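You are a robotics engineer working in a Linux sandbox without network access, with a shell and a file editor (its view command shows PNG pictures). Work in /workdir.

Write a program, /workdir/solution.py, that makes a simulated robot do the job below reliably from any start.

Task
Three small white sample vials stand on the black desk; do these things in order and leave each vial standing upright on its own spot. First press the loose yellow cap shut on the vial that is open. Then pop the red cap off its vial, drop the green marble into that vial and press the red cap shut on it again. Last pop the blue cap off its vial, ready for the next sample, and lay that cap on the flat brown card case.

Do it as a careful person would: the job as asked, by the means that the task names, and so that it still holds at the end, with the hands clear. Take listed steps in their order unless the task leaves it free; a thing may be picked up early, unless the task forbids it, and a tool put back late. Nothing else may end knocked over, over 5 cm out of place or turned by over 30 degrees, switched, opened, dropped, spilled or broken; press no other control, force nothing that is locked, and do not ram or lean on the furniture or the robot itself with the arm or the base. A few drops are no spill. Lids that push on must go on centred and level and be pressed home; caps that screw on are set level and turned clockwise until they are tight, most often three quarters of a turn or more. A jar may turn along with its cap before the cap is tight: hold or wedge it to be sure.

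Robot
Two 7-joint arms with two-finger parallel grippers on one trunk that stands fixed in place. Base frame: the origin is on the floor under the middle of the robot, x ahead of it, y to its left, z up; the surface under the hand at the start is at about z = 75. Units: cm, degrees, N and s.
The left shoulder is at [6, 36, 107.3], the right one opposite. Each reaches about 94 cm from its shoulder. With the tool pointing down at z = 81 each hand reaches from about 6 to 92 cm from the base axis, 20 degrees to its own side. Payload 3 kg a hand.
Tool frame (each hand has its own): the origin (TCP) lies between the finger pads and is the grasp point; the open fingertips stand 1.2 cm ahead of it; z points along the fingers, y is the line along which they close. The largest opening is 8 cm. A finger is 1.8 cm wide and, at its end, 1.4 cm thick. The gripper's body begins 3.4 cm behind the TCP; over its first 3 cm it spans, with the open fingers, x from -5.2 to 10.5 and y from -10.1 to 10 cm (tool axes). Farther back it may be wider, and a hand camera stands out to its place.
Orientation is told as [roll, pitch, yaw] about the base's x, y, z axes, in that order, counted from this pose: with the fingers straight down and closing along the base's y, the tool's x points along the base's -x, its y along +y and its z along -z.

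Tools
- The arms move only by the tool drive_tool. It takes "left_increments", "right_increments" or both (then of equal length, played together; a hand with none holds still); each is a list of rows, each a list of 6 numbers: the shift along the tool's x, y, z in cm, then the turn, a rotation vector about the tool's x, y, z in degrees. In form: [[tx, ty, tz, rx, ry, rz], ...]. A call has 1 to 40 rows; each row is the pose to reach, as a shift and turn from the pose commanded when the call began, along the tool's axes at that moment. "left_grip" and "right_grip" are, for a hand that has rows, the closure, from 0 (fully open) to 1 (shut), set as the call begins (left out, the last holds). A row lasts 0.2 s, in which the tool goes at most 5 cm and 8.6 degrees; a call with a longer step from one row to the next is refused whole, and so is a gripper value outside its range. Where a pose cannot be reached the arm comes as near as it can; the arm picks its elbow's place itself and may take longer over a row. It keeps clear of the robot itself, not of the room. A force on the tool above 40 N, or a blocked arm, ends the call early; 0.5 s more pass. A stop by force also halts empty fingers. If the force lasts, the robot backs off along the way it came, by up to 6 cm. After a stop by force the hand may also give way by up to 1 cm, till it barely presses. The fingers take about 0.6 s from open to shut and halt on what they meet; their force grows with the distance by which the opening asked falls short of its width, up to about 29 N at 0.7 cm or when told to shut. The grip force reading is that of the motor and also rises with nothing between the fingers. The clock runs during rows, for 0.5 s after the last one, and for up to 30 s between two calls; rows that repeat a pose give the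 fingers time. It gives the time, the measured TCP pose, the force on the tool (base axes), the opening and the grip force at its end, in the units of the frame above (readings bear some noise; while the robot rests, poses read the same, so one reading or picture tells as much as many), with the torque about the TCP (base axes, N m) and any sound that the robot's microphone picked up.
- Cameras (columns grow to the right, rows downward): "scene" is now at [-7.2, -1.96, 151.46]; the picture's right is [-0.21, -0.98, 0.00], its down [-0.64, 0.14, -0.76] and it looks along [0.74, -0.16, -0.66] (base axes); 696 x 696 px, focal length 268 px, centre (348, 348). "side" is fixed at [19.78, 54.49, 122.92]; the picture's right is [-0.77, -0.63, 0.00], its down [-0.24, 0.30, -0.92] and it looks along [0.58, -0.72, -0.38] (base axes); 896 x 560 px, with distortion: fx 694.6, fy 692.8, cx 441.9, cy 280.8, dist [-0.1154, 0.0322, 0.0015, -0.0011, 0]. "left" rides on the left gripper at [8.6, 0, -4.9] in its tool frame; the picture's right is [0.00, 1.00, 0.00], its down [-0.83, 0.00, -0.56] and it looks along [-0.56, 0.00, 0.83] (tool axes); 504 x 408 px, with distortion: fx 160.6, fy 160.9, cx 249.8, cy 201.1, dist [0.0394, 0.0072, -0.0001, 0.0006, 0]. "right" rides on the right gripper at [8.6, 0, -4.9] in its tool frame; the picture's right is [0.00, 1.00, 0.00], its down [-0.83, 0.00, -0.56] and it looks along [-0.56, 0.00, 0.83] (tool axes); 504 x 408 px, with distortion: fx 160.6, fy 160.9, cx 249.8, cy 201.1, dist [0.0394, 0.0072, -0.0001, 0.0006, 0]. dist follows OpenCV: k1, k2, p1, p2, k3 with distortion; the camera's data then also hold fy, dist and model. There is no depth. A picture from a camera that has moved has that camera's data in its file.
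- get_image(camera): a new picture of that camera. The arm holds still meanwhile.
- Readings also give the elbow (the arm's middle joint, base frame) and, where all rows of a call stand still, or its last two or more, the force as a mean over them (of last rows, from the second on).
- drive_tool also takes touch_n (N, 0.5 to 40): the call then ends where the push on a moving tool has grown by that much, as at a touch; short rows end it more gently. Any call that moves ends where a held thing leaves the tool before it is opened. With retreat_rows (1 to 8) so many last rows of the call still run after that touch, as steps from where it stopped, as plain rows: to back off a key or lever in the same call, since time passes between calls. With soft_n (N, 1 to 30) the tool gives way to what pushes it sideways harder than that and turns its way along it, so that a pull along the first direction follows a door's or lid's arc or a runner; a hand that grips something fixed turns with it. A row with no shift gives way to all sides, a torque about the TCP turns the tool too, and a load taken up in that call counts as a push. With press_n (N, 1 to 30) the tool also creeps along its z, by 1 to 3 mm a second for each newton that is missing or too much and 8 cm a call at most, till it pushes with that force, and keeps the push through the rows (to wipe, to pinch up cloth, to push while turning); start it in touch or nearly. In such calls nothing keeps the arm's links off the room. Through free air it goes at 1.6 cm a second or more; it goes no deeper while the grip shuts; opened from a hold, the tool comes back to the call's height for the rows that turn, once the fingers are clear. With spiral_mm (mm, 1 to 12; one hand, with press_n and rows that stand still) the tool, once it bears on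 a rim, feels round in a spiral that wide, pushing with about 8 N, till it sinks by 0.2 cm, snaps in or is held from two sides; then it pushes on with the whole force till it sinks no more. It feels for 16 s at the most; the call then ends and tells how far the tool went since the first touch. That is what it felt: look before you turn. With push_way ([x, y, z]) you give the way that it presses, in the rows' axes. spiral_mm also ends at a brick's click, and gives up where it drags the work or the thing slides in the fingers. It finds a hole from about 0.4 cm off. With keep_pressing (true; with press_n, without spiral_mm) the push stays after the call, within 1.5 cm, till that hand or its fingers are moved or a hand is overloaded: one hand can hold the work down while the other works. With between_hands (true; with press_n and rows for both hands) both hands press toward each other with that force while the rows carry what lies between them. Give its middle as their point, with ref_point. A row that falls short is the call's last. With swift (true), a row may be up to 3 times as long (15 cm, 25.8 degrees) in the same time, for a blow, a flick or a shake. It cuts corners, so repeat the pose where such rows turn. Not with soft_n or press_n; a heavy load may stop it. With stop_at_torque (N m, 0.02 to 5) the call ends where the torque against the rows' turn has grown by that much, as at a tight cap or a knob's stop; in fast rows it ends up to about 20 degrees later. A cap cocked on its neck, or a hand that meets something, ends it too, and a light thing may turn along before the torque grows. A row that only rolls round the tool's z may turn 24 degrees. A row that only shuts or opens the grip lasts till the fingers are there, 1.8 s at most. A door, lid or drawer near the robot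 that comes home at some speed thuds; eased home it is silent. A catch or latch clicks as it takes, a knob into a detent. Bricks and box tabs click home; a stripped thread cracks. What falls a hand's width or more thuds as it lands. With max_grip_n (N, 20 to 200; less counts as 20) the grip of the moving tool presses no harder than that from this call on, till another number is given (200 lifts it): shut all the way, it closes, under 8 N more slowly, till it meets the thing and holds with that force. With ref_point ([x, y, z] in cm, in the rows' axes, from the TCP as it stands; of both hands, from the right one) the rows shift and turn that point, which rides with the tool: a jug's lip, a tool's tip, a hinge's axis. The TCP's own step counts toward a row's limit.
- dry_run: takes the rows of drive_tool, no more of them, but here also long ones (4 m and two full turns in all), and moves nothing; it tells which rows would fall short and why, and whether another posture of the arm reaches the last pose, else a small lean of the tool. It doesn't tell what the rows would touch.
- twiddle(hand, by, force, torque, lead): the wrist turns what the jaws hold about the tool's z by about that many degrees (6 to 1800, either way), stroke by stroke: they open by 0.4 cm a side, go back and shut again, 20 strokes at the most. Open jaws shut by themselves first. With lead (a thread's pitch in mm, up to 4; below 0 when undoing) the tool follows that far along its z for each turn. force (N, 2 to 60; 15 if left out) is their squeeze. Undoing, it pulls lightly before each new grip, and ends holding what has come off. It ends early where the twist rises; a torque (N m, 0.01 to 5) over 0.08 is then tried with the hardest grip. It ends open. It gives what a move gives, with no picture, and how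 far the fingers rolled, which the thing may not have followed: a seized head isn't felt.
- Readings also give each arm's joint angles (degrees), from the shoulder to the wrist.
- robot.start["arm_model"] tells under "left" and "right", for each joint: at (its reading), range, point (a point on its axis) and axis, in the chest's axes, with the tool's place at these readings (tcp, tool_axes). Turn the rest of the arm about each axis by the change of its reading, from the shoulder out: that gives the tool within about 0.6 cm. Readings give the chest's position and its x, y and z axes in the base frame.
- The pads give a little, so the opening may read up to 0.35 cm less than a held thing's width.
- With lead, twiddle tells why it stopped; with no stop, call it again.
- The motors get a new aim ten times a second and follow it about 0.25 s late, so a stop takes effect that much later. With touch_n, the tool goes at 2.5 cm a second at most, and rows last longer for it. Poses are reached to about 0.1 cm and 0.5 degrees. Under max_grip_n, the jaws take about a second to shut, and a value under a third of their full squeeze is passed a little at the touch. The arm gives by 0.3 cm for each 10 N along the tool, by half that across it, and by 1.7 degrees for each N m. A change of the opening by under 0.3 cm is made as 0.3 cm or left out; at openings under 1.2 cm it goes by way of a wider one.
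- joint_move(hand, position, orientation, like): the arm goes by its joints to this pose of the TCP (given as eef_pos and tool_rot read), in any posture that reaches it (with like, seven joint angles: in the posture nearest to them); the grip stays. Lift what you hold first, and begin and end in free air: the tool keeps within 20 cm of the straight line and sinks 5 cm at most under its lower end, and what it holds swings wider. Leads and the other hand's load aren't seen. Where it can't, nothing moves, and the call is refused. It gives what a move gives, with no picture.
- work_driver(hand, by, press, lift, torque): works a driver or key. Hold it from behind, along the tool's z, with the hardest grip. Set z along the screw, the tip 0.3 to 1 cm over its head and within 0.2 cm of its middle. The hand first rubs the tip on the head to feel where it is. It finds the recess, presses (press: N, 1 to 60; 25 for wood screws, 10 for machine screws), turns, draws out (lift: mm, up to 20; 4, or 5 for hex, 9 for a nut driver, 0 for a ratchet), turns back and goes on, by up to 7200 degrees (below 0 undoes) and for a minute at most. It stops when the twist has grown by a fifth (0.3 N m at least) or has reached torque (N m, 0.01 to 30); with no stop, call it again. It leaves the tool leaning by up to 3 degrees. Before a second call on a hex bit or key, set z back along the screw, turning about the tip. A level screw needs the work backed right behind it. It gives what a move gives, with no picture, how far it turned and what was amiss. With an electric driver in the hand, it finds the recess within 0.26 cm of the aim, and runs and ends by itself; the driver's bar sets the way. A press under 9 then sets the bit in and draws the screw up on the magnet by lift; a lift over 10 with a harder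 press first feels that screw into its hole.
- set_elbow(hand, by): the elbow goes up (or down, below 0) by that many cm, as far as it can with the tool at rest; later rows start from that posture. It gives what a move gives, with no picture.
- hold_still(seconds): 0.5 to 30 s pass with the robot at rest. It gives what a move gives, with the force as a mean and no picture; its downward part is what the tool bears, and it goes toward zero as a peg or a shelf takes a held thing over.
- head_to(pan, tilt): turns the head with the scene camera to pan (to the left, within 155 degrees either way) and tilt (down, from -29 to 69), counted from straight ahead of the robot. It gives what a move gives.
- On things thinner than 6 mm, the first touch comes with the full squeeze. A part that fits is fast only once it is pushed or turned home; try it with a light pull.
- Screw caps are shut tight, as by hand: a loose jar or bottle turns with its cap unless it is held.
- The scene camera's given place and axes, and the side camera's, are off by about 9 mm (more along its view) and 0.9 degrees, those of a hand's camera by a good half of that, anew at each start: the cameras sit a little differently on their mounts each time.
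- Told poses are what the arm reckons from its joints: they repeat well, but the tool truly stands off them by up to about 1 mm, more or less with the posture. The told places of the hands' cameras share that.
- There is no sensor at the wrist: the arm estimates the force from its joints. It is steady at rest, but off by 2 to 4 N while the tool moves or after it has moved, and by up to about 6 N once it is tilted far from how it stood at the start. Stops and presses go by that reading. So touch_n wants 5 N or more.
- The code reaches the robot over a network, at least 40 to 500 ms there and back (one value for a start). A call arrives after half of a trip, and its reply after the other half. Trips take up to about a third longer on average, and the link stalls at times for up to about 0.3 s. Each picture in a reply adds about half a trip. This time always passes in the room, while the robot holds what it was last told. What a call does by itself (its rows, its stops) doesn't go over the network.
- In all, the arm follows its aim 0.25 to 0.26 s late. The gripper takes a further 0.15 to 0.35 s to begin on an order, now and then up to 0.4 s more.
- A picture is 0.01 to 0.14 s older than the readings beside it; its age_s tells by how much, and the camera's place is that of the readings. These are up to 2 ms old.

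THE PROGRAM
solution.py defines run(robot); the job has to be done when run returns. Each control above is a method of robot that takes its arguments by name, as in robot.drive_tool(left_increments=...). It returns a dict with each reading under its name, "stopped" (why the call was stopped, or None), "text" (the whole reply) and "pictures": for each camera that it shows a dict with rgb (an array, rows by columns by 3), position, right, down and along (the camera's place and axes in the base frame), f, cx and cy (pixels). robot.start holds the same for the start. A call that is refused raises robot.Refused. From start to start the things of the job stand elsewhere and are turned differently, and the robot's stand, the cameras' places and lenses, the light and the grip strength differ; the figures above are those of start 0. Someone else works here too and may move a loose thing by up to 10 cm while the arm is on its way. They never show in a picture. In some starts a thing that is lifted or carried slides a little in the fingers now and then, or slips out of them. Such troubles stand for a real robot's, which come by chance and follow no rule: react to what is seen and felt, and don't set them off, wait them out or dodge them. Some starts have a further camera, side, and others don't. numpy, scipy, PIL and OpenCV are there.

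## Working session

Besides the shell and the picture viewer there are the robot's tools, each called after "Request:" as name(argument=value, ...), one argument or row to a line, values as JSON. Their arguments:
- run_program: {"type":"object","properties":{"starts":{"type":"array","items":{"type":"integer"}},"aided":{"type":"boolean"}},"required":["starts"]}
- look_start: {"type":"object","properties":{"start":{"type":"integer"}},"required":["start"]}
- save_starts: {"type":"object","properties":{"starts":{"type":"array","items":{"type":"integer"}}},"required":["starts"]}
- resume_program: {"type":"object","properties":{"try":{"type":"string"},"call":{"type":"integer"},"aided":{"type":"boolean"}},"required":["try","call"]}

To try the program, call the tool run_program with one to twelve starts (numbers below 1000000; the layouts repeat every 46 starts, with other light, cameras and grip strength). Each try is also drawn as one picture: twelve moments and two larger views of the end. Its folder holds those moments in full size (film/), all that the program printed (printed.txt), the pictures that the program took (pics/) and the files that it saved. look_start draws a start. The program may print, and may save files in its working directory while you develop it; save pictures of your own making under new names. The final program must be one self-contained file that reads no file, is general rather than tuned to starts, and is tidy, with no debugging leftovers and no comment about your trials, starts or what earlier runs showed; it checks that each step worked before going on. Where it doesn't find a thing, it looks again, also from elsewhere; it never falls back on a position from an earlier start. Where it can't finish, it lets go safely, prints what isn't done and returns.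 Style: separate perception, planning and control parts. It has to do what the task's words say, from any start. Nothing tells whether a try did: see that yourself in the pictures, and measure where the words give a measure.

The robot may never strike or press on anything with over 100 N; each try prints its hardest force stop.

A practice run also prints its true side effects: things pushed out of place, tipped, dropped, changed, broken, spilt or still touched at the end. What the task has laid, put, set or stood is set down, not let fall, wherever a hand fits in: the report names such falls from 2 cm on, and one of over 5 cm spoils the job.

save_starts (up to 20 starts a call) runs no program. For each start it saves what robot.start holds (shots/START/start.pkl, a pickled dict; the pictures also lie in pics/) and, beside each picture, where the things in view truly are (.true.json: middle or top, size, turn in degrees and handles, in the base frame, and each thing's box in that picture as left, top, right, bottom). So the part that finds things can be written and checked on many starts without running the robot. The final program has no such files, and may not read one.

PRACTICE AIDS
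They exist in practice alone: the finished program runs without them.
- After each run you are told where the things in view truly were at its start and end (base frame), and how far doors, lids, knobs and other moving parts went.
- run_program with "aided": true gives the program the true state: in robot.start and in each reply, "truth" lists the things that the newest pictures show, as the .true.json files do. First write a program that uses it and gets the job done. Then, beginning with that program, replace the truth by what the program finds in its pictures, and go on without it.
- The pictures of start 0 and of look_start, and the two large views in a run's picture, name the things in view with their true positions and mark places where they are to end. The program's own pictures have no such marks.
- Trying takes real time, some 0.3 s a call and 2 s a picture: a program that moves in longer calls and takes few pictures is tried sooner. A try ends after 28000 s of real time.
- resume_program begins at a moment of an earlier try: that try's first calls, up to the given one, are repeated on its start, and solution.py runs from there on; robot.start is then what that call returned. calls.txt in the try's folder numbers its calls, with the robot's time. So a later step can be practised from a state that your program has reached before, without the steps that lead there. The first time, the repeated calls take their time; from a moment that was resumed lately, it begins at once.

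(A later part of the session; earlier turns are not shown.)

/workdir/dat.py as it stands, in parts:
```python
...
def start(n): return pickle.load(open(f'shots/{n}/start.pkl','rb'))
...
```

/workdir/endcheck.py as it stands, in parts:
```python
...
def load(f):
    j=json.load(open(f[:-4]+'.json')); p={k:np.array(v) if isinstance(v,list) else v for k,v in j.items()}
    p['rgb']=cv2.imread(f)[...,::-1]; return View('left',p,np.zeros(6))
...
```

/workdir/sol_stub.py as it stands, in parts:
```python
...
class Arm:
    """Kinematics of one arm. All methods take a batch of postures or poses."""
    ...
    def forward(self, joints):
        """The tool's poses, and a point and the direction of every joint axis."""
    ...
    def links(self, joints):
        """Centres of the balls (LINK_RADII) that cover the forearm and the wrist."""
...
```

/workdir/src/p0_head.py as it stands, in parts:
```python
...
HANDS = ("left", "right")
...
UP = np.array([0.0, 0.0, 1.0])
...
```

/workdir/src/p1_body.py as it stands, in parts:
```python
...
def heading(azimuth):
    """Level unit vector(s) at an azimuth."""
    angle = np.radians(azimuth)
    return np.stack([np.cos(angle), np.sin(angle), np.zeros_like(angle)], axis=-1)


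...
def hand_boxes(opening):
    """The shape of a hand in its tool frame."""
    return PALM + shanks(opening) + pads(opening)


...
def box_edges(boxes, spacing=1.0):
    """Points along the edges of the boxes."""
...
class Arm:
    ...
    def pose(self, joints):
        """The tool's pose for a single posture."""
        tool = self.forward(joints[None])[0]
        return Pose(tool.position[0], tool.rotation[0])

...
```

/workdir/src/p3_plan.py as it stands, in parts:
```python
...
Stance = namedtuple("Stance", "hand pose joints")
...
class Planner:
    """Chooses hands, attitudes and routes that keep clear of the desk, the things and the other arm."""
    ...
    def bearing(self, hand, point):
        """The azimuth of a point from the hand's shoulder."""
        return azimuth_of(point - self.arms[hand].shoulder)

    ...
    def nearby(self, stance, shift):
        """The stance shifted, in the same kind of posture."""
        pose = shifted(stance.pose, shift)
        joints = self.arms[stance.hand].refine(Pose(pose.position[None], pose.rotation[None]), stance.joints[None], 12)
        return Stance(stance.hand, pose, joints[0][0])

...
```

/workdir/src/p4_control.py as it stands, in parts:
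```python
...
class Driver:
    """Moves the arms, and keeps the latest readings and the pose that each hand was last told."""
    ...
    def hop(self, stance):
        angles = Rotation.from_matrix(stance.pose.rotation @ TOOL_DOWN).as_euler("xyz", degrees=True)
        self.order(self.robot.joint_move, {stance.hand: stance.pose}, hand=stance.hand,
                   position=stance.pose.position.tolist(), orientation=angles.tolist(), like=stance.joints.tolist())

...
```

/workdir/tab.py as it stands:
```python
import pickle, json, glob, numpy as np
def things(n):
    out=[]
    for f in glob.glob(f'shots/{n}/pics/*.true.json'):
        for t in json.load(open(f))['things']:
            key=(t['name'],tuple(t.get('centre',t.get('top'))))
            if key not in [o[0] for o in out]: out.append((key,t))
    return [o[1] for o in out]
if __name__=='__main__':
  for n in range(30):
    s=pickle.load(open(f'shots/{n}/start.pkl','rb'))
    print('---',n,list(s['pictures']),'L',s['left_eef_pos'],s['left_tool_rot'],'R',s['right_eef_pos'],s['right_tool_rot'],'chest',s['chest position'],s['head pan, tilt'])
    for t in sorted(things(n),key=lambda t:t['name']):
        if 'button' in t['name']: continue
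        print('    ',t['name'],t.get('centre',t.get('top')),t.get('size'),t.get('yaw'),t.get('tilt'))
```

```bash
cd /workdir && grep -n -B4 "REFUSED" runs/024_start39/trace.txt | cut -c1-250 | head -120; cat runs/024_start39/printed.txt
```

```text
105-86 147.3 open_vial/hold_out/go/glide ('l', [46.1, 44.4, 85.25], [1.3, 0.4, 0.2], 2.2, 30.0) [-20  28   4 116   6  87   7]
106-87 148.8 open_vial/hold_out/grip ('r', [43.67, -31.08, 109.28], [0.0, -0.4, -0.5], 4.61, 0.1) [  10  -31   -2  146   -1   65 -178]
107-88 151.4 open_vial/hold_out/go/travel ('r', [49.76, -8.7, 111.7], [1.3, 1.1, 1.9], 4.61, 0.0) [-1  0  1  0  0  0  0]
108-89 153.6 open_vial/hold_out/go/travel ('r', [33.2, 25.49, 114.32], [1.8, 1.2, 2.1], 4.61, 0.0) [-1  0  1  0  0  0  0]
109:90 open_vial/hold_out/go/travel REFUSED it found no way there; nothing moved
--
140-116 202.2 open_vial/hold_out/go/glide ('l', [45.72, 43.94, 80.18], [2.7, 0.9, 0.6], 2.2, 30.2) [-23  33   4 119  16  79  12]
141-117 204.9 open_vial/hold_out/go/glide ('l', [47.82, 40.75, 85.23], [3.1, 2.6, -0.1], 2.2, 30.4) [-18  29   6 115  11  86  12]
142-118 207.4 open_vial/hold_out/go/travel ('r', [49.48, -10.7, 111.69], [1.1, 0.0, 2.4], 4.61, 0.1) [-1  0  1  0  0  0  0]
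143-119 209.4 open_vial/hold_out/go/travel ('r', [34.4, 21.68, 114.32], [2.9, 1.6, 3.6], 4.61, 0.1) [-2  0  2  0  0  1  0]
144:120 open_vial/hold_out/go/travel REFUSED it found no way there; nothing moved
--
174-145 257.5 open_vial/hold_out/go/glide ('l', [44.38, 46.53, 80.2], [2.8, 1.3, 1.0], 2.2, 29.8) [-24  32   2 119  13  79   9]
175-146 260.3 open_vial/hold_out/go/glide ('l', [45.97, 44.34, 85.24], [2.8, 1.2, 0.7], 2.2, 29.8) [-20  28   4 116   6  87   7]
176-147 263.4 open_vial/hold_out/go/travel ('r', [49.65, -8.81, 111.56], [0.6, 1.0, 1.3], 4.61, 0.0) [-2  0  1  0  0  0  0]
177-148 265.3 open_vial/hold_out/go/travel ('r', [33.09, 25.37, 114.35], [2.2, 1.2, 1.9], 4.61, 0.1) [-2  0  2  0  0  1  0]
178:149 open_vial/hold_out/go/travel REFUSED it found no way there; nothing moved
--
209-175 315.4 open_vial/hold_out/go/glide ('l', [45.62, 44.09, 80.17], [2.8, 2.3, 0.7], 2.2, 29.8) [-23  33   3 119  16  79  12]
210-176 318.1 open_vial/hold_out/go/glide ('l', [47.75, 40.95, 85.2], [2.2, 2.2, -0.2], 2.2, 30.2) [-19  29   6 115  11  86  12]
211-177 320.6 open_vial/hold_out/go/travel ('r', [49.48, -10.57, 111.74], [1.2, 0.3, 2.1], 4.61, 0.0) [-1  0  1  0  0  0  0]
212-178 322.6 open_vial/hold_out/go/travel ('r', [34.33, 21.85, 114.38], [1.4, 0.5, 2.6], 4.61, 0.1) [-3  0  3  0  0  0 -1]
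213:179 open_vial/hold_out/go/travel REFUSED it found no way there; nothing moved
--
245-206 372.9 open_vial/hold_out/go/glide ('l', [44.33, 46.66, 80.17], [1.6, 2.2, 1.5], 2.2, 29.6) [-24  32   2 119  13  79   9]
246-207 375.8 open_vial/hold_out/go/glide ('l', [45.99, 44.46, 85.2], [2.7, 1.9, -1.1], 2.2, 30.2) [-21  28   5 116   6  87   7]
247-208 378.1 open_vial/hold_out/go/travel ('r', [49.76, -8.68, 111.52], [0.7, 0.4, 2.1], 4.61, 0.1) [-1  0  0  0  0  0  0]
248-209 380.0 open_vial/hold_out/go/travel ('r', [33.1, 25.5, 114.33], [2.7, 1.4, 2.4], 4.61, 0.0) [-1  0  1  0  0  0  0]
249:210 open_vial/hold_out/go/travel REFUSED it found no way there; nothing moved
--
406-344 613.9 open_vial/approach/ease/move ('l', [42.01, 38.84, 80.38], [3.3, 2.0, 0.1], 4.64, 0.1) [  2  36   0 117 -12  90  -6]
407-345 open_vial/approach/drift/spied/look image 62 left
408-    blue cap [41.56 38.99 79.45] card [49.15 52.6  75.6 ] red cap [40.79 50.   79.45]
409-346 616.7 open_vial/approach/go/travel ('r', [46.58, -9.01, 106.76], [1.7, 1.4, 0.4], 4.57, 0.0) [-1  0  1  0  0  0  0]
410:347 open_vial/approach/go/travel REFUSED it found no way there; nothing moved
--
424-357 631.1 open_vial/approach/ease/move ('l', [41.99, 38.89, 80.42], [2.8, 0.1, -0.1], 4.64, 0.1) [  2  36   0 117 -12  90  -6]
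425-358 open_vial/approach/drift/spied/look image 67 left
426-    blue cap [41.57 38.98 79.45] card [49.15 52.6  75.6 ] red cap [40.8  50.   79.45]
427-359 634.8 open_vial/approach/go/travel ('r', [46.63, -9.2, 106.79], [0.1, 0.4, 0.7], 4.57, 0.0) [-1  0  1  0  0  0  0]
428:360 open_vial/approach/go/travel REFUSED it found no way there; nothing moved
--
442-370 649.6 open_vial/approach/ease/move ('l', [41.98, 38.88, 80.42], [4.0, 2.0, 0.1], 4.64, 0.1) [  2  36   0 117 -12  90  -6]
443-371 open_vial/approach/drift/spied/look image 72 left
444-    blue cap [41.57 38.99 79.45] card [49.15 52.6  75.6 ] red cap [40.81 49.99 79.45]
445-372 652.5 open_vial/approach/go/travel ('r', [46.6, -8.99, 106.76], [0.7, 0.8, 0.9], 4.57, 0.0) [-2  0  2  0  0  0  0]
446:373 open_vial/approach/go/travel REFUSED it found no way there; nothing moved
--
461-384 668.3 open_vial/approach/ease/move ('l', [41.94, 39.05, 80.45], [2.2, 0.6, 1.5], 4.64, 0.0) [ -8  33   0 120   6  85   3]
462-385 open_vial/approach/drift/spied/look image 77 left
463-    blue cap [41.57 38.99 79.45]
464-386 671.9 open_vial/approach/go/travel ('r', [47.39, -9.9, 107.16], [0.9, -0.2, 0.5], 4.57, 0.1) [-1  0  1  0  0  0  0]
465:387 open_vial/approach/go/travel REFUSED it found no way there; nothing moved
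--
480-398 688.7 open_vial/approach/ease/move ('l', [42.01, 38.83, 80.4], [3.2, 0.7, -0.1], 4.64, 0.1) [  2  36   0 117 -12  90  -6]
481-399 open_vial/approach/drift/spied/look image 82 left
482-    blue cap [41.56 39.01 79.45] card [49.15 52.6  75.6 ] red cap [40.8  50.02 79.45]
483-400 691.7 open_vial/approach/go/travel ('r', [46.55, -9.02, 106.84], [-0.2, 0.1, 0.5], 4.57, 0.0) [-1  0  1  0  0  0  0]
484:401 open_vial/approach/go/travel REFUSED it found no way there; nothing moved
--
499-412 708.0 open_vial/approach/ease/move ('l', [41.94, 39.07, 80.43], [2.2, 0.7, 0.6], 4.64, 0.1) [ -8  33   0 120   6  85   3]
500-413 open_vial/approach/drift/spied/look image 87 left
501-    blue cap [41.59 38.99 79.45]
502-414 711.1 open_vial/approach/go/travel ('r', [47.38, -9.79, 107.22], [1.0, 0.3, 1.3], 4.57, 0.1) [0 0 1 0 0 0 0]
503:415 open_vial/approach/go/travel REFUSED it found no way there; nothing moved
--
517-425 726.1 open_vial/approach/ease/move ('l', [41.94, 39.29, 80.4], [1.2, 2.5, -0.9], 4.64, 0.0) [-16  35   0 120  21  87  10]
518-426 open_vial/approach/drift/spied/look image 92 left
519-    blue cap [41.58 39.   79.45]
520-427 729.1 open_vial/approach/go/travel ('r', [47.44, -9.88, 107.13], [1.6, 1.0, 1.6], 4.57, 0.1) [-2  0  2  0  0  0  0]
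521:428 open_vial/approach/go/travel REFUSED it found no way there; nothing moved
--
536-439 745.8 open_vial/approach/ease/move ('l', [42.04, 38.87, 80.37], [2.9, 0.8, 0.4], 4.64, 0.1) [  2  36   0 117 -12  90  -6]
537-440 open_vial/approach/drift/spied/look image 97 left
538-    blue cap [41.56 39.   79.45] card [49.15 52.6  75.6 ] red cap [40.8  50.02 79.45]
539-441 749.5 open_vial/approach/go/travel ('r', [46.63, -9.18, 106.79], [0.4, 0.8, 1.5], 4.57, 0.1) [-1  0  1  0  0  0  0]
540:442 open_vial/approach/go/travel REFUSED it found no way there; nothing moved
--
555-453 767.9 open_vial/approach/ease/move ('l', [41.87, 39.1, 80.46], [3.9, 0.7, -0.3], 4.64, 0.2) [ -8  33   0 120   6  85   3]
556-454 open_vial/approach/drift/spied/look image 102 left
557-    blue cap [41.57 39.01 79.45]
558-455 771.0 open_vial/approach/go/travel ('r', [47.44, -9.75, 107.14], [0.6, 0.4, 1.1], 4.57, 0.1) [-1  0  1  0  0  0  0]
559:456 open_vial/approach/go/travel REFUSED it found no way there; nothing moved
faults set()
Setback: a move was refused (it found no way there; nothing moved).
Setback: a move was refused (it found no way there; nothing moved).
Setback: a move was refused (it found no way there; nothing moved).
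Setback: a move was refused (it found no way there; nothing moved).
Setback: a move was refused (it found no way there; nothing moved).
look 39 red cap off [ 0.   0.  -0.6]
Setback: a move was refused (it found no way there; nothing moved).
Setback: a move was refused (it found no way there; nothing moved).
Setback: a move was refused (it found no way there; nothing moved).
Setback: a move was refused (it found no way there; nothing moved).
Setback: a move was refused (it found no way there; nothing moved).
Setback: a move was refused (it found no way there; nothing moved).
Setback: a move was refused (it found no way there; nothing moved).
Setback: a move was refused (it found no way there; nothing moved).
Setback: a move was refused (it found no way there; nothing moved).
Not done: pop the blue cap off; lay the blue cap on the card case; see that the vials stand upright.
pick l(-161,0); put l(-133,-0); h2; put r(19,48); pop l(-155,52) r(15,70) l(-115,52); h4; h4; put r(19,48); pop l(-150,52) r(15,70) l(-115,52); h4; h4; put r(20,46); pop l(-155,52) r(15,70) l(-115,52); h4; h4; put r(20,46); pop l(-150,52) r(15,70) l(-115,52); h4; h4; put r(20,46); pop l(-155,52) r(15,70) l(-115,52); h4; h4; put r(20,46); pop l(-90,52) r(85,70) l(-35,52); h4; h4; put r(20,46); NOFERRY; pick l(148,24); put l(124,24); h7; pick l(24,48); put l(76,48); h8; pop r(5,58) l(165,64); pop r(5,58) l(165,64); pop r(5,58) l(165,64); pop r(15,58) l(-165,58); pop r(5,58) l(165,64); pop r(15,58) l(-165,58); pop r(15,58) l(-140,64); pop r(5,58) l(165,64); pop r(15,58) l(-165,58)
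calls 464 robot time 782.6 cpu 169
```

View /workdir/runs/024_start35/film.png

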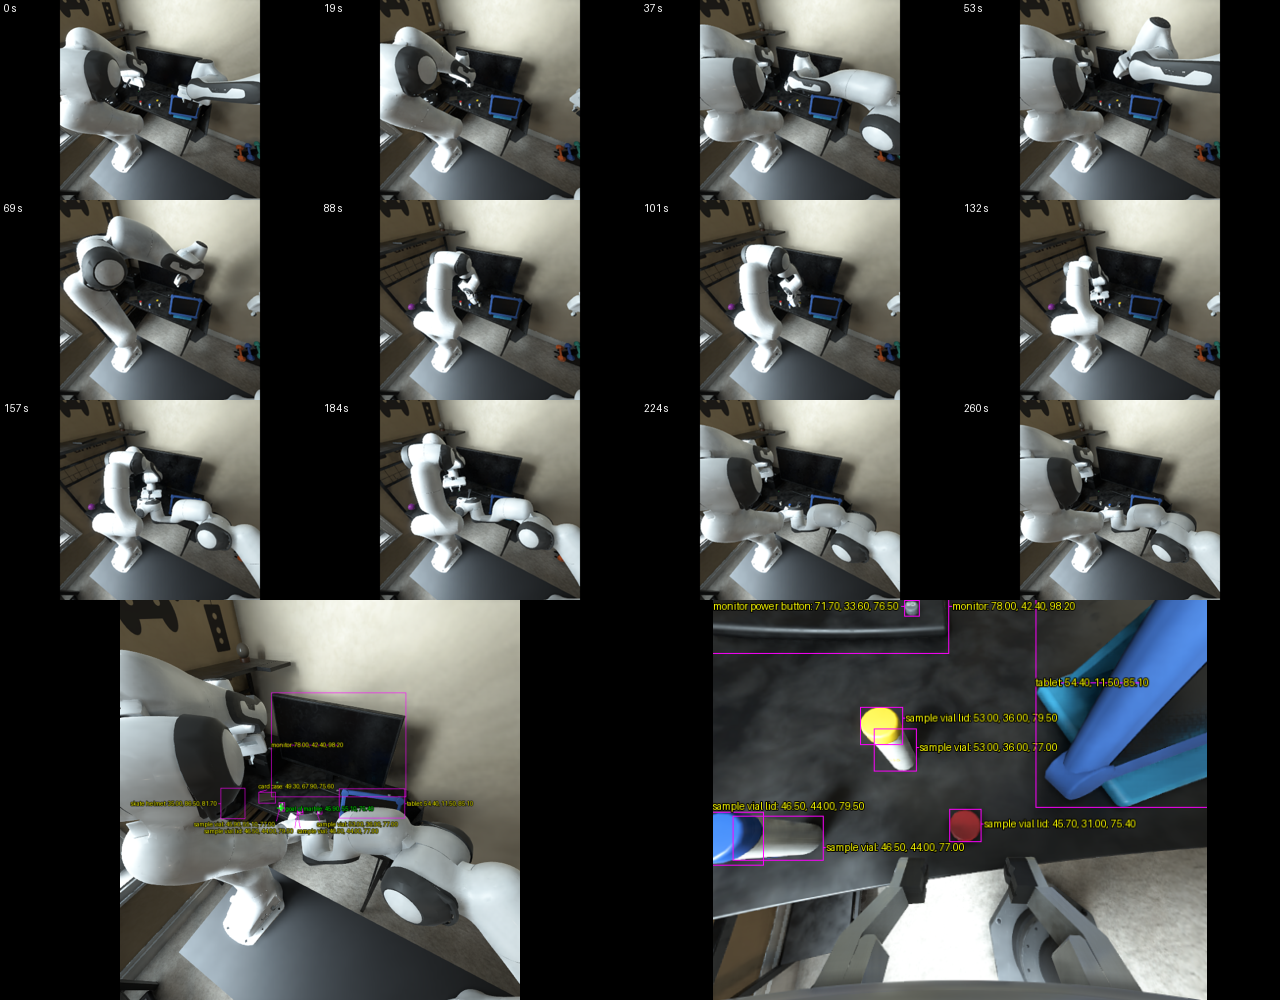

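```bash
cd /workdir && cat base.py | head -90; cat mock.py; cat mocks.sh; ls runs/024_start35/film
```

```text
import numpy as np, time
from scipy.spatial.transform import Rotation as Rot
R0=np.diag([-1.,1,-1])
def rpy2R(r): return Rot.from_euler('xyz',r,degrees=True).as_matrix()@R0
def R2rpy(R): return Rot.from_matrix(R@R0.T).as_euler('xyz',degrees=True)
def lean(az,al,top):
    """hand leans toward azimuth az by al; top: camera on the upper side"""
    a,b=np.radians([az,al]); d=np.array([np.cos(a),np.sin(a),0]); up=np.array([0,0,1.])
    z=-(d*np.sin(b)+up*np.cos(b)); x=d*np.cos(b)-up*np.sin(b)
    if top: x=-x
    return np.column_stack([x,np.cross(z,x),z])
class Kin:
    def __init__(s,m,chest):
        s.at=np.array(m['at']); s.rng=np.array(m['range']); s.p=np.array(m['point'])+chest; s.a=np.array(m['axis']); s.a/=np.linalg.norm(s.a,axis=1)[:,None]
        s.tcp=np.array(m['tcp'])+chest; s.R=Rot.from_matrix(np.array(m['tool_axes']).T).as_matrix()
    def fk(s,q):
        R=np.eye(3); t=np.zeros(3); P=[];A=[]
        Rs=Rot.from_rotvec(s.a*np.radians(np.asarray(q)-s.at)[:,None]).as_matrix()
        for i in range(7):
            P.append(R@s.p[i]+t); A.append(R@s.a[i])
            t=t+R@(s.p[i]-Rs[i]@s.p[i]); R=R@Rs[i]
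        return R@s.tcp+t,R@s.R,np.array(P),np.array(A)
class Dev:
    def __init__(s,robot):
        s.r=robot; s.last=robot.start; s.cmd={}
        for h in('left','right'): s.sync(h)
        s.kin={h:Kin(robot.start['arm_model'][h],np.array([0,0,107.3])) for h in('left','right')} if 'arm_model' in robot.start else None
    def pose(s,h): return np.array(s.last[h+'_eef_pos']),rpy2R(s.last[h+'_tool_rot'])
    def sync(s,h): s.cmd[h]=s.pose(h)
    def rows(s,h,p,R,step=3.,turn=7.,n=None):
        p0,Ra=s.cmd[h]; d=Ra.T@(np.array(p,float)-p0); w=Rot.from_matrix(Ra.T@R).as_rotvec(degrees=True)
        n=n or int(max(1,np.ceil(np.linalg.norm(d)/step),np.ceil(np.linalg.norm(w)/turn)))
        return [list(map(float,np.r_[d,w]*(i+1)/n)) for i in range(n)]
    def go(s,h,p,R=None,grip=None,step=3.,turn=7.,n=None,show=True,**k):
        R=s.cmd[h][1] if R is None else R
        rows=s.rows(h,p,R,step,turn,n)
        a={h+'_increments':rows}
        if grip is not None: a[h+'_grip']=grip
        s.last=s.r.drive_tool(**a,**k)
        s.cmd[h]=(np.array(p,float),R)
        pm,Rm=s.pose(h)
        e=pm-p; er=np.degrees(Rot.from_matrix(Rm@R.T).magnitude())
        if show: print(h,'go',np.round(p,2),'err',np.round(e,2),round(er,1),'F',s.last[h+'_ft_force'],'w',s.last[h+'_width'],s.last[h+'_grip_force'],'q',s.last[h+'_joint angles'],'t',s.last['t'],'stop',s.last['stopped'],s.extra())
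        if s.last['stopped'] or np.linalg.norm(e)>1.5: s.sync(h)
        return s.last
    def extra(s):
        std=('t:','left_','right_','chest','head pan')
        return [l for l in s.last['text'].split('\n') if not l.startswith(std)]

def ik(k,p,R,q0,iters=60,rest=None):
    q=np.array(q0,float)
    for it in range(iters):
        pf,Rf,P,A=k.fk(q)
        e=np.r_[p-pf,20*Rot.from_matrix(R@Rf.T).as_rotvec()]
        if np.linalg.norm(e)<0.01: return q,0.
        J=np.vstack([np.cross(A,pf-P).T,20*A.T])
        dq=J.T@np.linalg.solve(J@J.T+(1+0.5*np.linalg.norm(e))*np.eye(6),e)
        dq=np.degrees(dq); m=np.abs(dq).max()
        if m>15: dq*=15/m
        q=np.clip(q+dq,k.rng[:,0],k.rng[:,1])
    return q,np.linalg.norm(e)
def Rz(a): return Rot.from_rotvec([0,0,a],degrees=True).as_matrix()
"""offline mock robot: python mock.py module start... ; checks clearances against true furniture"""
import sys, pickle, importlib, numpy as np, os, time
from scipy.spatial.transform import Rotation as Rot
from tab import things
import srch
S=importlib.import_module(sys.argv[1])
class Refused(Exception): pass
class Mock:
    Refused=Refused
    def __init__(s,n,rng=None,stand=None):
        st=pickle.load(open(f'/workdir/shots/{n}/start.pkl','rb')); T=things(n)
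        tab=[t for t in T if t['name']=='tablet'][0]; tab=dict(tab)
        old=np.array(tab['centre']),tab['yaw']
        if stand is not None: tab['centre'],tab['yaw']=[stand[0],stand[1],85.1],stand[2]-76
        s.tab=tab; A=S.turn([0,0,tab['yaw']+121]); W=s.W=lambda p:(np.array(p,float)-[50.1,-26.8,85.1])@A.T+tab['centre']; s.A=A
        again=lambda p:(np.array(p,float)-old[0])@S.turn([0,0,tab['yaw']-old[1]]).T+tab['centre']
        s.big,s.desk=[[(W(c),h,A@R) for c,h,R in B] for B in srch.env([0,0])]
        s.p={'red vial':W([75,9.9,77]),'blue vial':W([67.5,1.8,77]),'yellow vial':W([66.5,-8.5,77]),'yellow cap':W([75,-8.5,75.45])}
        for c in('red','blue'): s.p[c+' cap']=s.p[c+' vial']+[0,0,2.45]
        s.p['marble']=again([t for t in T if t['name']=='marble'][0]['centre']); card=[t for t in T if t['name']=='card case'][0]; s.card=again(card['centre']); s.yaw=card['yaw']+tab['yaw']-old[1]
        if rng is not None:
            u=np.array([.7071,.7071,0]); v=np.array([.7071,-.7071,0])
            def spot(r,z):
                while True:
                    q=np.array([rng.uniform(62,92),rng.uniform(-20,25),z]); p=W(q)
                    if not(41.2+r+2<q@v<64 and q@u<78-r): continue
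                    if min(np.hypot(p[0]-6,p[1]-y) for y in(36,-36))>89: continue
                    if min(np.linalg.norm((p-c)[:2]) for c in s.p.values())>r+2.5 and np.linalg.norm((p-tab['centre'])[:2])>19+r: return p
            s.p.pop('marble'); s.card=spot(5.5,75.6); s.yaw=rng.uniform(-180,180)
            while True:
                m=spot(1,75.8)
                if np.linalg.norm(m-s.card)>7.5: break
            s.p['marble']=m
        s.arms={h:S.Arm(st,h) for h in S.HANDS}; s.q={h:np.array(st[h+'_joint angles']) for h in S.HANDS}
        s.cmd={h:s.arms[h].pose(s.q[h]) for h in S.HANDS}; s.act=dict(s.cmd); s.w={h:8. for h in S.HANDS}; s.held={h:None for h in S.HANDS}
        s.up={n:np.array([0,0,1.]) for n in s.p}; s.upt={}; s.tilt=0; s.flip=os.environ.get('FLIP'); s.shut={'red','blue'}; s.t=0; s.F={h:0 for h in S.HANDS}; s.sound=''; s.worst={}; s.notes=[]
        s.start=dict(st,**s.reply()); s.start['pictures']=dict(truth=s.truth()); s.shell=S.box_edges(S.hand_boxes(4.),1.2); s.palm=S.box_edges(S.PALM,1.2)
    def truth(s):
        return [dict(name='marble' if n=='marble' else 'sample vial' if 'vial' in n else 'sample vial lid',centre=list(p),up=s.up[n]) for n,p in s.p.items()]+[dict(name='card case',centre=list(s.card),yaw=s.yaw),s.tab]
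    def reply(s):
        r=dict(stopped=None,text=s.sound,t=round(s.t,1)); s.sound=''
        for h in S.HANDS:
            r.update({h+'_eef_pos':s.act[h].position.round(2).tolist(),h+'_tool_rot':Rot.from_matrix(s.act[h].rotation@S.TOOL_DOWN).as_euler('xyz',degrees=True).tolist(),h+'_width':s.w[h],h+'_ft_force':[0,0,round(s.F[h],1)],h+'_grip_force':0,h+'_joint angles':s.q[h].tolist()})
        return r
    def check(s,h,Q):
        import inspect
        a=s.arms[h]; P=a.forward(Q)[0]; L=a.links(Q); H=s.shell@P.rotation.transpose(0,2,1)+P.position[:,None]
        where=[f.function for f in inspect.stack() if f.function in('survey','close_vial','open_vial','drop_marble','lay_on_card','park','recover','set_down','go','inspect','find')]
        for n,B in(('tablet',s.big[:2]),('helmet',s.big[2:3]),('monitor',s.big[3:])):
            f=(lambda X:np.linalg.norm(X-B[0][0]+[0,0,5.4],axis=-1)-12.2) if n=='helmet' else (lambda X:srch.sdf(B,X))
            g=min(f(H).min(),(f(L)-a.LINK_RADII).min())
            if g<s.worst.get(n,[99])[0]: s.worst[n]=(round(float(g),1),h[0],'/'.join(where[::-1]),int(s.t))
    def exact(s,h,pose,q):
        a=s.arms[h]; tool,pts,ax=a.forward(q); e=np.r_[pose.position-tool.position[0],20*Rot.from_matrix(pose.rotation@tool.rotation[0].T).as_rotvec()]
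        J=np.hstack([np.cross(ax[0],tool.position[0]-pts[0]),20*ax[0]]).T
        return np.clip(q+np.degrees(J.T@np.linalg.solve(J@J.T+.3*np.eye(6),e)),a.low,a.high),[np.linalg.norm(e)]
    def carry(s,h):
        if s.held[h]:
            n,c=s.held[h]; s.p[n]=s.act[h].position+s.act[h].rotation@c; col=n.split()[0]
            if 'vial' in n and col in s.shut and not any(v and 'cap' in v[0] for v in s.held.values()): s.p[col+' cap']=s.p[n]+[0,0,2.45]
            s.up[n]=s.act[h].rotation@s.upt[h]
            if 'vial' in n: s.tilt=max(s.tilt,np.degrees(np.arccos(min(1,s.up[n][2]))))
    def joint_move(s,hand,position,orientation,like):
        pose=S.Pose(np.array(position),Rot.from_euler('xyz',orientation,degrees=True).as_matrix()@S.TOOL_DOWN)
        q=np.array(like)[None]
        for _ in range(4): q,miss=s.exact(hand,pose,q)
        if miss[0]>0.3: raise Refused(f'unreachable {miss}')
        s.check(hand,np.linspace(s.q[hand],q[0],8)); s.t+=1+np.abs(q[0]-s.q[hand]).max()/40; s.q[hand]=q[0]; s.cmd[hand]=s.act[hand]=pose; s.carry(hand); return s.reply()
    def drive_tool(s,**k):
        for h in S.HANDS:
            if h+'_increments' not in k: continue
            rows=np.array(k[h+'_increments']); assert len(rows)<=40; c=s.cmd[h]; c0=c.rotation; s.t+=.5+.2*len(rows); Q=[]
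            for r in rows:
                pose=S.Pose(c.position+c.rotation@r[:3],c.rotation@S.turn(r[3:]))
                q,miss=s.arms[h].refine(S.Pose(pose.position[None],pose.rotation[None]),s.q[h][None],4); s.q[h]=q[0]; Q.append(q[0])
            if miss[0]>0.2: s.notes.append(f'miss {miss[0]:.1f}')
            s.check(h,np.array(Q)); s.cmd[h]=s.act[h]=pose; s.F[h]=0
            if h+'_grip' in k:
                w=8*(1-k[h+'_grip']); s.w[h]=w
                if w<0.1:
                    n=min(s.p,key=lambda n:np.linalg.norm(s.p[n]-pose.position+[0,0,.9]))
                    if np.linalg.norm(s.p[n]-pose.position)<1.5: s.w[h]=2*S.shape_of(n).radius-.15; s.held[h]=(n,(s.p[n]-pose.position)@pose.rotation); s.upt[h]=s.up[n]@pose.rotation
                elif s.held[h]:
                    n=s.held[h][0]; s.held[h]=None
                    if 'cap' in n and n.split()[0] not in s.shut:
                        u=s.up[n]; base=s.p[n][2]-75>1.5 and abs(u[2])>.3
                        s.up[n]=u*[1,1,0]/np.linalg.norm(u[:2]) if abs(u[2])<.25 else np.array([0,0,np.sign(u[2])])
                        s.p[n][2]=75+1.2*base+(1.3 if abs(u[2])<.25 else .45)
                        if s.flip and n==s.flip+' cap': s.up[n]=-s.up[n]; s.flip=None
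                    if n=='marble' and np.linalg.norm((s.p[n]-s.p['red vial'])[:2])<.4: s.p[n]=s.p['red vial']-[0,0,.8]
            if s.held[h] and 'cap' in s.held[h][0]:
                n,c=s.held[h]; col=n.split()[0]; d=pose.position+pose.rotation@c-s.p[col+' vial']-[0,0,2.45]
                if np.linalg.norm(d[:2])<.4 and (d[2]<0 or col in s.shut):
                    s.F[h]=-20*d[2]; s.act[h]=S.shifted(pose,[0,0,-d[2]])
                    if col in s.shut and d[2]>.8: s.shut.remove(col); s.sound='heard: pop'; s.F[h]=0; s.act[h]=pose
                    elif col not in s.shut and d[2]<-.9 and s.up[n][2]>.9: s.shut.add(col); s.sound='heard: snap'
            if s.held[h] and 'cap' in s.held[h][0]:
                c=s.act[h].position+s.act[h].rotation@s.held[h][1]; on=all(np.abs((c-s.card)@S.turn([0,0,s.yaw]))[:2]<[3.3,4.5]); lean=S.lean_of(pose.rotation)
                uz=abs(s.up[s.held[h][0]][2]); low=min(c[2]-.45*uz-1.3*np.sqrt(max(0,1-uz**2)),pose.position[2]-S.tip_drop(lean))-75-1.2*on
                if low<0: s.act[h]=S.shifted(pose,[0,0,-low])
            if s.held[h] and 'vial' in s.held[h][0]:
                low=(pose.position+pose.rotation@s.held[h][1])[2]-77
                if low<0: s.act[h]=S.shifted(pose,[0,0,-low])
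            s.carry(h)
        return s.reply()
    def get_image(s,camera): s.t+=.2; return dict(text='',stopped=None,pictures={camera:dict(truth=s.truth())})
if __name__=='__main__':
    os.makedirs(f'/tmp/mock{os.getpid()}',exist_ok=True)
    for a in sys.argv[2:]:
        n,*stand=a.split(':'); n=int(n); stand=list(map(float,stand)) or None; os.chdir('/workdir'); m=Mock(n%100 if n%100<40 else n%30,np.random.default_rng(n) if n>=100 else None,stand); os.chdir(f'/tmp/mock{os.getpid()}')
        print('---',a,'marble',m.p['marble'].round(1),'card',m.card.round(1))
        p0={n:p.copy() for n,p in m.p.items()}; S.run(m); print('   ',m.worst,m.notes,flush=True)
        print('    cap on card',((m.p['blue cap']-m.card)@S.turn([0,0,m.yaw])).round(1),'vial tilt %.1f'%m.tilt,'shift %.2f'%max(np.linalg.norm(m.p[n]-p0[n]) for n in p0 if 'vial' in n))
#!/bin/bash
cd /workdir; ./build.sh stub sol_stub.py; a=(); b=(); i=0
for n in "$@"; do if (( i++ % 2 )); then b+=($n); else a+=($n); fi; done
export OMP_NUM_THREADS=1 OPENBLAS_NUM_THREADS=1
python mock.py sol_stub "${a[@]}" > /tmp/m1 2>&1 &  python mock.py sol_stub "${b[@]}" > /tmp/m2 2>&1; wait; cat /tmp/m1 /tmp/m2 | uniq -c | cut -c7- | grep -v "job is done"
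00_0s.png
01_19s.png
02_37s.png
03_53s.png
04_69s.png
05_88s.png
06_101s.png
07_132s.png
08_157s.png
09_184s.png
10_224s.png
11_260s.png
```

```bash
cd /workdir && cat build.sh && cat replay.py && cat > t20.py <<'EOF'
import pickle, numpy as np, importlib, sys
import sol_stub as S
st=pickle.load(open('runs/024_start35/start.pkl','rb'))
A={h:S.Arm(st,h) for h in S.HANDS}
print(A['right'].low,A['right'].high)
print(A['left'].points.round(1))
for q in ([70,60,1,72,-66,57,-59],[55,69,27,56,-105,58,-71]):
    q=np.array([q],float); t,p,a=A['right'].forward(q); print(t.position.round(1)); print(p[0].round(1)); print(A['right'].links(q)[0].round(1))
EOF
./build.sh stub sol_stub.py; python t20.py
```

```text
#!/bin/bash
# build.sh [stub|dev|final] [out]
cd /workdir/src; out=../${2:-solution.py}
case $1 in
 stub) cat p0_head.py p1_body.py p2_scene.py p2_stub.py p3_plan.py p4_control.py p5_task.py trace.py > $out;;
 dev) cat p0_head.py p1_body.py p2_vision.py p2_scene.py p2_percept.py p3_plan.py p4_control.py p5_task.py trace.py > $out;;
 faults) cat p0_head.py p1_body.py p2_vision.py p2_scene.py p2_percept.py p3_plan.py p4_control.py p5_task.py trace.py faults.py > $out;;
 final) cat p0_head.py p1_body.py p2_vision.py p2_scene.py p2_percept.py p3_plan.py p4_control.py p5_task.py > $out;;
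esac
"""replay.py runglob.. : recorded looks through Eyes, against truth"""
import sys,time,os
os.environ['OMP_NUM_THREADS']='1'; os.environ['OPENBLAS_NUM_THREADS']='1'
src=''.join(open('/workdir/src/'+f).read() for f in ('p0_head.py','p1_body.py','p2_vision.py','p2_scene.py','p2_percept.py','p3_plan.py'))
exec(compile(src,'cat.py','exec')); open('/workdir/v/cat.py','w').write(src)
from dat import *
cv2.setNumThreads(1); np.set_printoptions(suppress=True,precision=2,linewidth=200)
class R: pass
def runs(args): return [x for a in args for x in sorted(glob.glob('runs/'+a))]
def steps(r,upto=999):
    """yields (i, record, eyes) just before each look is digested; the caller digests"""
    L=looks(r); rob=R(); rob.start=pickle.load(open(r+'/start.pkl','rb')) if glob.glob(r+'/start.pkl') else start(startnum(r)); e=Eyes(); sc=e.scene
    e.glance(rob.start['pictures']); prev={}
    for i,d in enumerate(L[:upto]):
        if d.get('mapped',i>=8) and not sc.homes: e.map_card(); e.map_tall_things(); sc.homes=dict(sc.places)
        h=d['hand']
        for c in COLOURS:
            if c in d['shut'] and c not in sc.shut: sc.seat_cap(c); sc.loads[h]=None
            if c not in d['shut'] and c in sc.shut: sc.shut.remove(c)
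        if d['load'] and not sc.loads[h]:
            ld=Load(*d['load']); sc.loads[h]=ld; sc.forget(ld.name)
        if not d['load']:
            for k in HANDS:
                if sc.loads[k]: sc.last_places[sc.loads[k].name]=lastload; sc.loads[k]=None
        else: lastload=d['pose'][0]+d['pose'][1]@d['load'][1]
        if 'inspect' in d.get('where',''):
            for n in prev:
                if n not in d['before']: sc.forget(n)
        prev=d.get('est',{})
        yield i,d,e
def upto(r,k):
    for i,d,e in steps(r):
        if i==k: return d,e
        e.digest(d['hand'],Pose(*d['pose']),d['picture'])
def replay(r,verbose=False):
    t0=time.process_time(); true={}; errs={}; log=[]; was=None; surveyed=False
    for i,d,e in steps(r,60):
        sc=e.scene; h=d['hand']; pose=Pose(*d['pose']); true.update(d['got']); msg=''
        if sc.homes and not surveyed:
            surveyed=True; bad={n:np.linalg.norm(sc.places[n]-true[n]) if n in sc.places else 99 for n in true}
            msg+=''.join(' SURVEY %s %.2f'%(n,v) for n,v in bad.items() if v>(.6 if n=='card' else .35))
        seen=e.digest(h,pose,d['picture']); w=d.get('where','')
        cands=[n for n in true if not(sc.loads[h] and sc.loads[h].name==n) and not('vial' in n and n.split()[0] in sc.shut)]
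        tg=min(cands,key=lambda n:np.linalg.norm((true[n]-pose.position)*LEVEL)) if 'approach' in w or 'let_go' in w else None
        if 'let_go' in w and was: tg=was[0]
        if 'carry/drift' in w: tg='card' if 'set_down' in w else 'red vial' if d['load'][0]=='marble' else d['load'][0].split()[0]+' vial'
        if tg:
            if tg in seen:
                er=np.linalg.norm(sc.places[tg]-true[tg]); errs.setdefault(tg.split()[-1],[]).append(er)
                if er>(.22 if tg!='card' else .6): msg+=f' target {tg} err {(sc.places[tg]-true[tg]).round(2)}'
            else: msg+=f' MISSED {tg} ({w.split("/spied")[0]})'
        if sc.loads[h] and sc.loads[h].name in d['got']:
            v=pose.position+pose.rotation@sc.loads[h].centre-d['got'][sc.loads[h].name]; errs.setdefault('load',[]).append(np.linalg.norm(v[:2]))
            if np.linalg.norm(v[:2])>.22: msg+=f' load err {v.round(2)}'
        for n in seen:
            if n in d['got'] and sc.homes and np.linalg.norm(sc.places[n]-true[n])>(.6 if n!='card' else 1): msg+=f' OFF {n} {(sc.places[n]-true[n]).round(1)}'
            if n in HUES and n in sc.yaws: msg+=f' EDGE {n} {sc.yaws[n]}'
        was=d['load']
        if verbose: msg+=' '+str(sorted(seen))
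        if msg: log.append(f'  {i}{h[0]}{msg}')
    return '\n'.join([r[5:]+' cpu %.0f '%(time.process_time()-t0)+' '.join('%s %.2f/%.2f'%(k,np.mean(v),np.max(v)) for k,v in errs.items())]+log[:12])
if __name__=='__main__':
    import multiprocessing as mp
    for s in mp.Pool(2).imap(replay,runs(sys.argv[1:])): print(s,flush=True)
[-164.  -99. -164.    6. -164.  -33. -209.] [164.  99. 164. 174. 164. 179. 119.]
[[  6.   36.  107.3]
 [  6.   36.  107.3]
 [ -5.4  30.  136.2]
 [  1.4  33.3 139.5]
 [ 33.2  49.2 122.9]
 [ 33.2  49.2 122.9]
 [ 41.   53.2 112.2]]
[[41.8 32.  79.9]]
[[  6.  -36.  107.3]
 [  6.  -36.  107.3]
 [ 15.3 -10.3 123.1]
 [ 16.6  -6.3 116. ]
 [ 27.7  25.9  96.4]
 [ 27.7  25.9  96.4]
 [ 34.1  32.8  86.2]]
[[ 27.7  25.9  96.4]
 [ 22.9  22.4  91. ]
 [ 20.2  15.6  96.4]
 [ 20.9  12.4 103.7]
 [ 22.5  10.4 111.1]
 [ 20.5   4.7 116.5]
 [ 16.6  -6.3 116. ]
 [ 25.8  33.7  93. ]
 [ 22.7  34.1  95.5]
 [ 26.8  29.8  94.7]]
[[46.1 40.6 87.5]]
[[  6.  -36.  107.3]
 [  6.  -36.  107.3]
 [ 22.9 -11.8 118.6]
 [ 21.3  -7.5 111.8]
 [ 31.4  28.3  99.3]
 [ 31.4  28.3  99.3]
 [ 37.4  38.4  91.9]]
[[ 31.4  28.3  99.3]
 [ 28.8  24.9  92.5]
 [ 27.2  16.7  96.1]
 [ 27.5  12.4 102.9]
 [ 28.2   9.4 110. ]
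 [ 27.1   2.5 113.9]
 [ 21.3  -7.5 111.8]
 [ 28.1  36.1  96.6]
 [ 24.6  35.2  98.4]
 [ 29.7  32.2  97.9]]
```

View /workdir/runs/024_start35/film/11_260s.png

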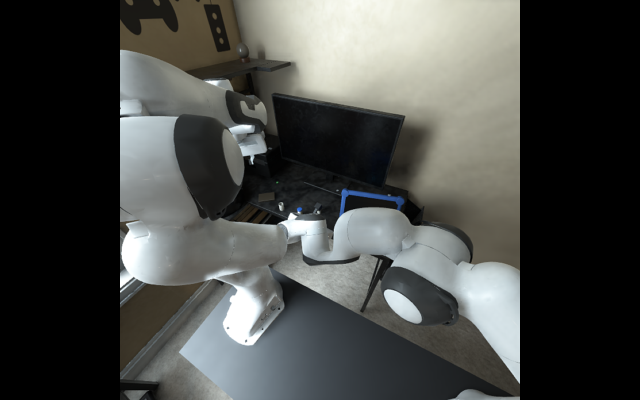

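```bash
cd /workdir && cat > /tmp/probe_tail.py <<'EOF'

import pickle
def upper(arm, q):
    tool, P, A = arm.forward(q[None]); P, A = P[0], A[0]; s = arm.shoulder
    c = [s - UP*8, s - UP*16, s - UP*24, s, s + 6.5*A[1], s - 6.5*A[1]] + [s + t*(P[2]-s) for t in (.3,.55,.8)] + [P[3] + 5.5*A[3], P[3] - 5.5*A[3]]
    return np.array(c), np.full(len(c), 6.0)
def full(arm, q):
    c, r = upper(arm, q); pose = arm.pose(q)
    shell = box_edges(hand_boxes(4.0), 2.5) @ pose.rotation.T + pose.position
    return np.vstack([c, arm.links(q[None])[0], shell]), np.r_[r, arm.LINK_RADII, np.zeros(len(shell))]
def gap(A, q):
    (c1, r1), (c2, r2) = full(A['right'], q['right']), full(A['left'], q['left'])
    d = cdist(c1, c2) - r1[:, None] - r2
    i, j = np.unravel_index(d.argmin(), d.shape)
    return round(d.min(), 1), int(i), int(j)
def run(robot):
    st = pickle.load(open('/workdir/runs/024_start35/start.pkl', 'rb')) if 'arm_model' not in robot.start else robot.start
    A = {h: Arm(st, h) for h in HANDS}; d = Driver(robot, A); q = d.postures; print({h: q[h].round() for h in q}, gap(A, q))
    home = Stance('right', d.pose('right'), q['right'].copy()); pl = Planner(A, None, q)
    back = -heading(pl.bearing('right', home.pose.position))
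    for shift in [UP*4, UP*4+7*back, UP*10+4*back, UP*18+8*back, UP*20+18*back, UP*28+12*back, UP*10, UP*14] + [UP*8 + np.array([-x, 0, 0]) for x in (1, 2, 3, 4, 5, 6)]:
        s = pl.nearby(home, shift); g = gap(A, dict(q, right=s.joints))
        try: d.hop(s); ok = 'ok'
        except Setback as e: ok = 'REFUSED'
        print(shift.round(), s.joints.round(), g, ok, gap(A, q))
        if ok == 'ok':
            try: d.hop(home)
            except Setback as e: print('back', e)
EOF
cd src; cat p0_head.py p1_body.py p2_scene.py p3_plan.py p4_control.py /tmp/probe_tail.py > ../solution.py; cd ..; python -c "import solution"
```

```text
(no output)
```

Request:
resume_program(
  try="024_start35",
  call=129,
  aided=true,
)

```text
start 35: the program ran to its end; ended at 243 s after 24 calls; force stops 0; side effects: none; picture: runs/025_start35/film.png
truly, at the start (base frame, cm): sample vial middle [53.0, 36.0, 77.0], turned -90.0 degrees; sample vial middle [46.0, 55.0, 77.0], turned -90.0 degrees; marble middle [62.7, 70.0, 75.8], turned -175.0 degrees; sample top [46.0, 55.0, 75.4], turned -90.0 degrees; sample vial middle [46.5, 44.0, 77.0], turned -90.0 degrees; card case middle [49.3, 67.9, 75.6], turned -142.0 degrees; tablet wake button middle [59.1, 5.4, 94.9], slid to -0.0 (shut 0.0, open 0.3); sample vial lid middle [46.0, 55.0, 79.5], turned -90.0 degrees; sample vial lid middle [46.5, 44.0, 79.5], turned -90.0 degrees; tablet middle [54.4, 11.5, 85.1], turned -76.0 degrees; sample vial lid middle [59.0, 42.0, 75.4], turned -90.0 degrees; monitor middle [78.0, 42.4, 98.2], turned -92.0 degrees; skate helmet middle [35.0, 86.5, 81.7], turned -90.0 degrees; computer backup button middle [72.0, 78.8, 92.2], slid to -0.0 (shut 0.0, open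 0.3); monitor power button middle [71.7, 33.6, 76.5], slid to -0.0 (shut 0.0, open 0.3)
truly, at the end (base frame, cm): sample vial middle [53.0, 36.0, 77.0], turned -90.0 degrees; sample vial middle [45.9, 55.1, 77.0], turned -90.0 degrees; marble middle [62.7, 70.0, 75.8], turned -175.0 degrees; sample top [45.9, 55.1, 75.4], turned -90.0 degrees; sample vial middle [46.5, 44.0, 77.0], turned -90.0 degrees; card case middle [49.3, 67.9, 75.6], turned -142.0 degrees; sample vial lid middle [45.7, 31.0, 75.4], turned -122.0 degrees; sample vial lid middle [53.0, 36.0, 79.5], turned -108.0 degrees; sample vial lid middle [46.5, 44.0, 79.5], turned -90.0 degrees; tablet middle [54.4, 11.5, 85.1], turned -76.0 degrees; monitor power button middle [71.7, 33.6, 76.5], slid to -0.0 (shut 0.0, open 0.3); tablet wake button middle [59.1, 5.4, 94.9], slid to -0.0 (shut 0.0, open 0.3); skate helmet middle [35.0, 86.5, 81.7], turned -90.0 degrees; monitor middle [78.0, 42.4, 98.2], turned -92.0 degrees; computer backup button middle [72.0, 78.8, 92.2], slid to -0.0 (shut 0.0, open 0.3)
truly, parts that move: tablet wake button slides from 0 (shut) to 3 (open) mm: -0 at the start, -0 to -0 on the way, -0 at the end; computer backup button slides from 0 (shut) to 3 (open) mm: -0 at the start, -0 to -0 on the way, -0 at the end; monitor power button slides from 0 (shut) to 3 (open) mm: -0 at the start, -0 to -0 on the way, -0 at the end; computer power button slides from 0 (shut) to 3 (open) mm: -0 at the start, -0 to -0 on the way, -0 at the end
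{'left': array([-37., -31.,  -2., 146.,  -1.,  65.,   6.]), 'right': array([ 70.,  60.,   1.,  72., -66.,  57., -59.])} (np.float64(7.1), 19, 1)
[0. 0. 4.] [ 70.  56.   1.  75. -65.  58. -61.] (np.float64(5.4), 19, 5) ok (np.float64(5.3), 19, 5)
[-3. -6.  4.] [ 70.  44.   1.  95. -70.  55. -52.] (np.float64(2.8), 19, 5) ok (np.float64(2.7), 19, 5)
[-2. -4. 10.] [ 70.  42.   1.  90. -66.  58. -60.] (np.float64(1.0), 19, 5) ok (np.float64(1.0), 19, 5)
[-4. -7. 18.] [ 70.  28.   2. 101. -64.  60. -62.] (np.float64(1.1), 19, 5) REFUSED (np.float64(7.1), 19, 1)
[ -9. -16.  20.] [ 71.  12.   2. 122. -65.  58. -57.] (np.float64(5.0), 19, 5) ok (np.float64(5.0), 19, 5)
[ -6. -11.  28.] [ 70.  14.   3. 107. -59.  64. -69.] (np.float64(7.8), 18, 5) ok (np.float64(7.8), 18, 5)
[ 0.  0. 10.] [ 69.  49.   2.  78. -63.  60. -65.] (np.float64(3.2), 19, 5) ok (np.float64(3.1), 19, 5)
[ 0.  0. 14.] [ 69.  45.   2.  79. -62.  61. -68.] (np.float64(3.0), 19, 5) ok (np.float64(3.1), 19, 5)
[-1.  0.  8.] [ 70.  51.   2.  78. -64.  60. -63.] (np.float64(2.7), 19, 5) ok (np.float64(2.7), 19, 5)
[-2.  0.  8.] [ 71.  50.   2.  79. -64.  60. -62.] (np.float64(1.8), 19, 5) ok (np.float64(1.8), 19, 5)
[-3.  0.  8.] [ 72.  50.   2.  80. -64.  60. -61.] (np.float64(0.9), 19, 5) ok (np.float64(0.9), 19, 5)
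[-4.  0.  8.] [ 72.  49.   2.  81. -64.  61. -61.] (np.float64(0.1), 19, 5) REFUSED (np.float64(6.9), 19, 1)
[-5.  0.  8.] [ 73.  49.   2.  81. -63.  61. -60.] (np.float64(-0.8), 19, 5) REFUSED (np.float64(6.9), 19, 1)
[-6.  0.  8.] [ 74.  48.   2.  82. -63.  62. -60.] (np.float64(-1.6), 19, 5) REFUSED (np.float64(6.9), 19, 1)
```

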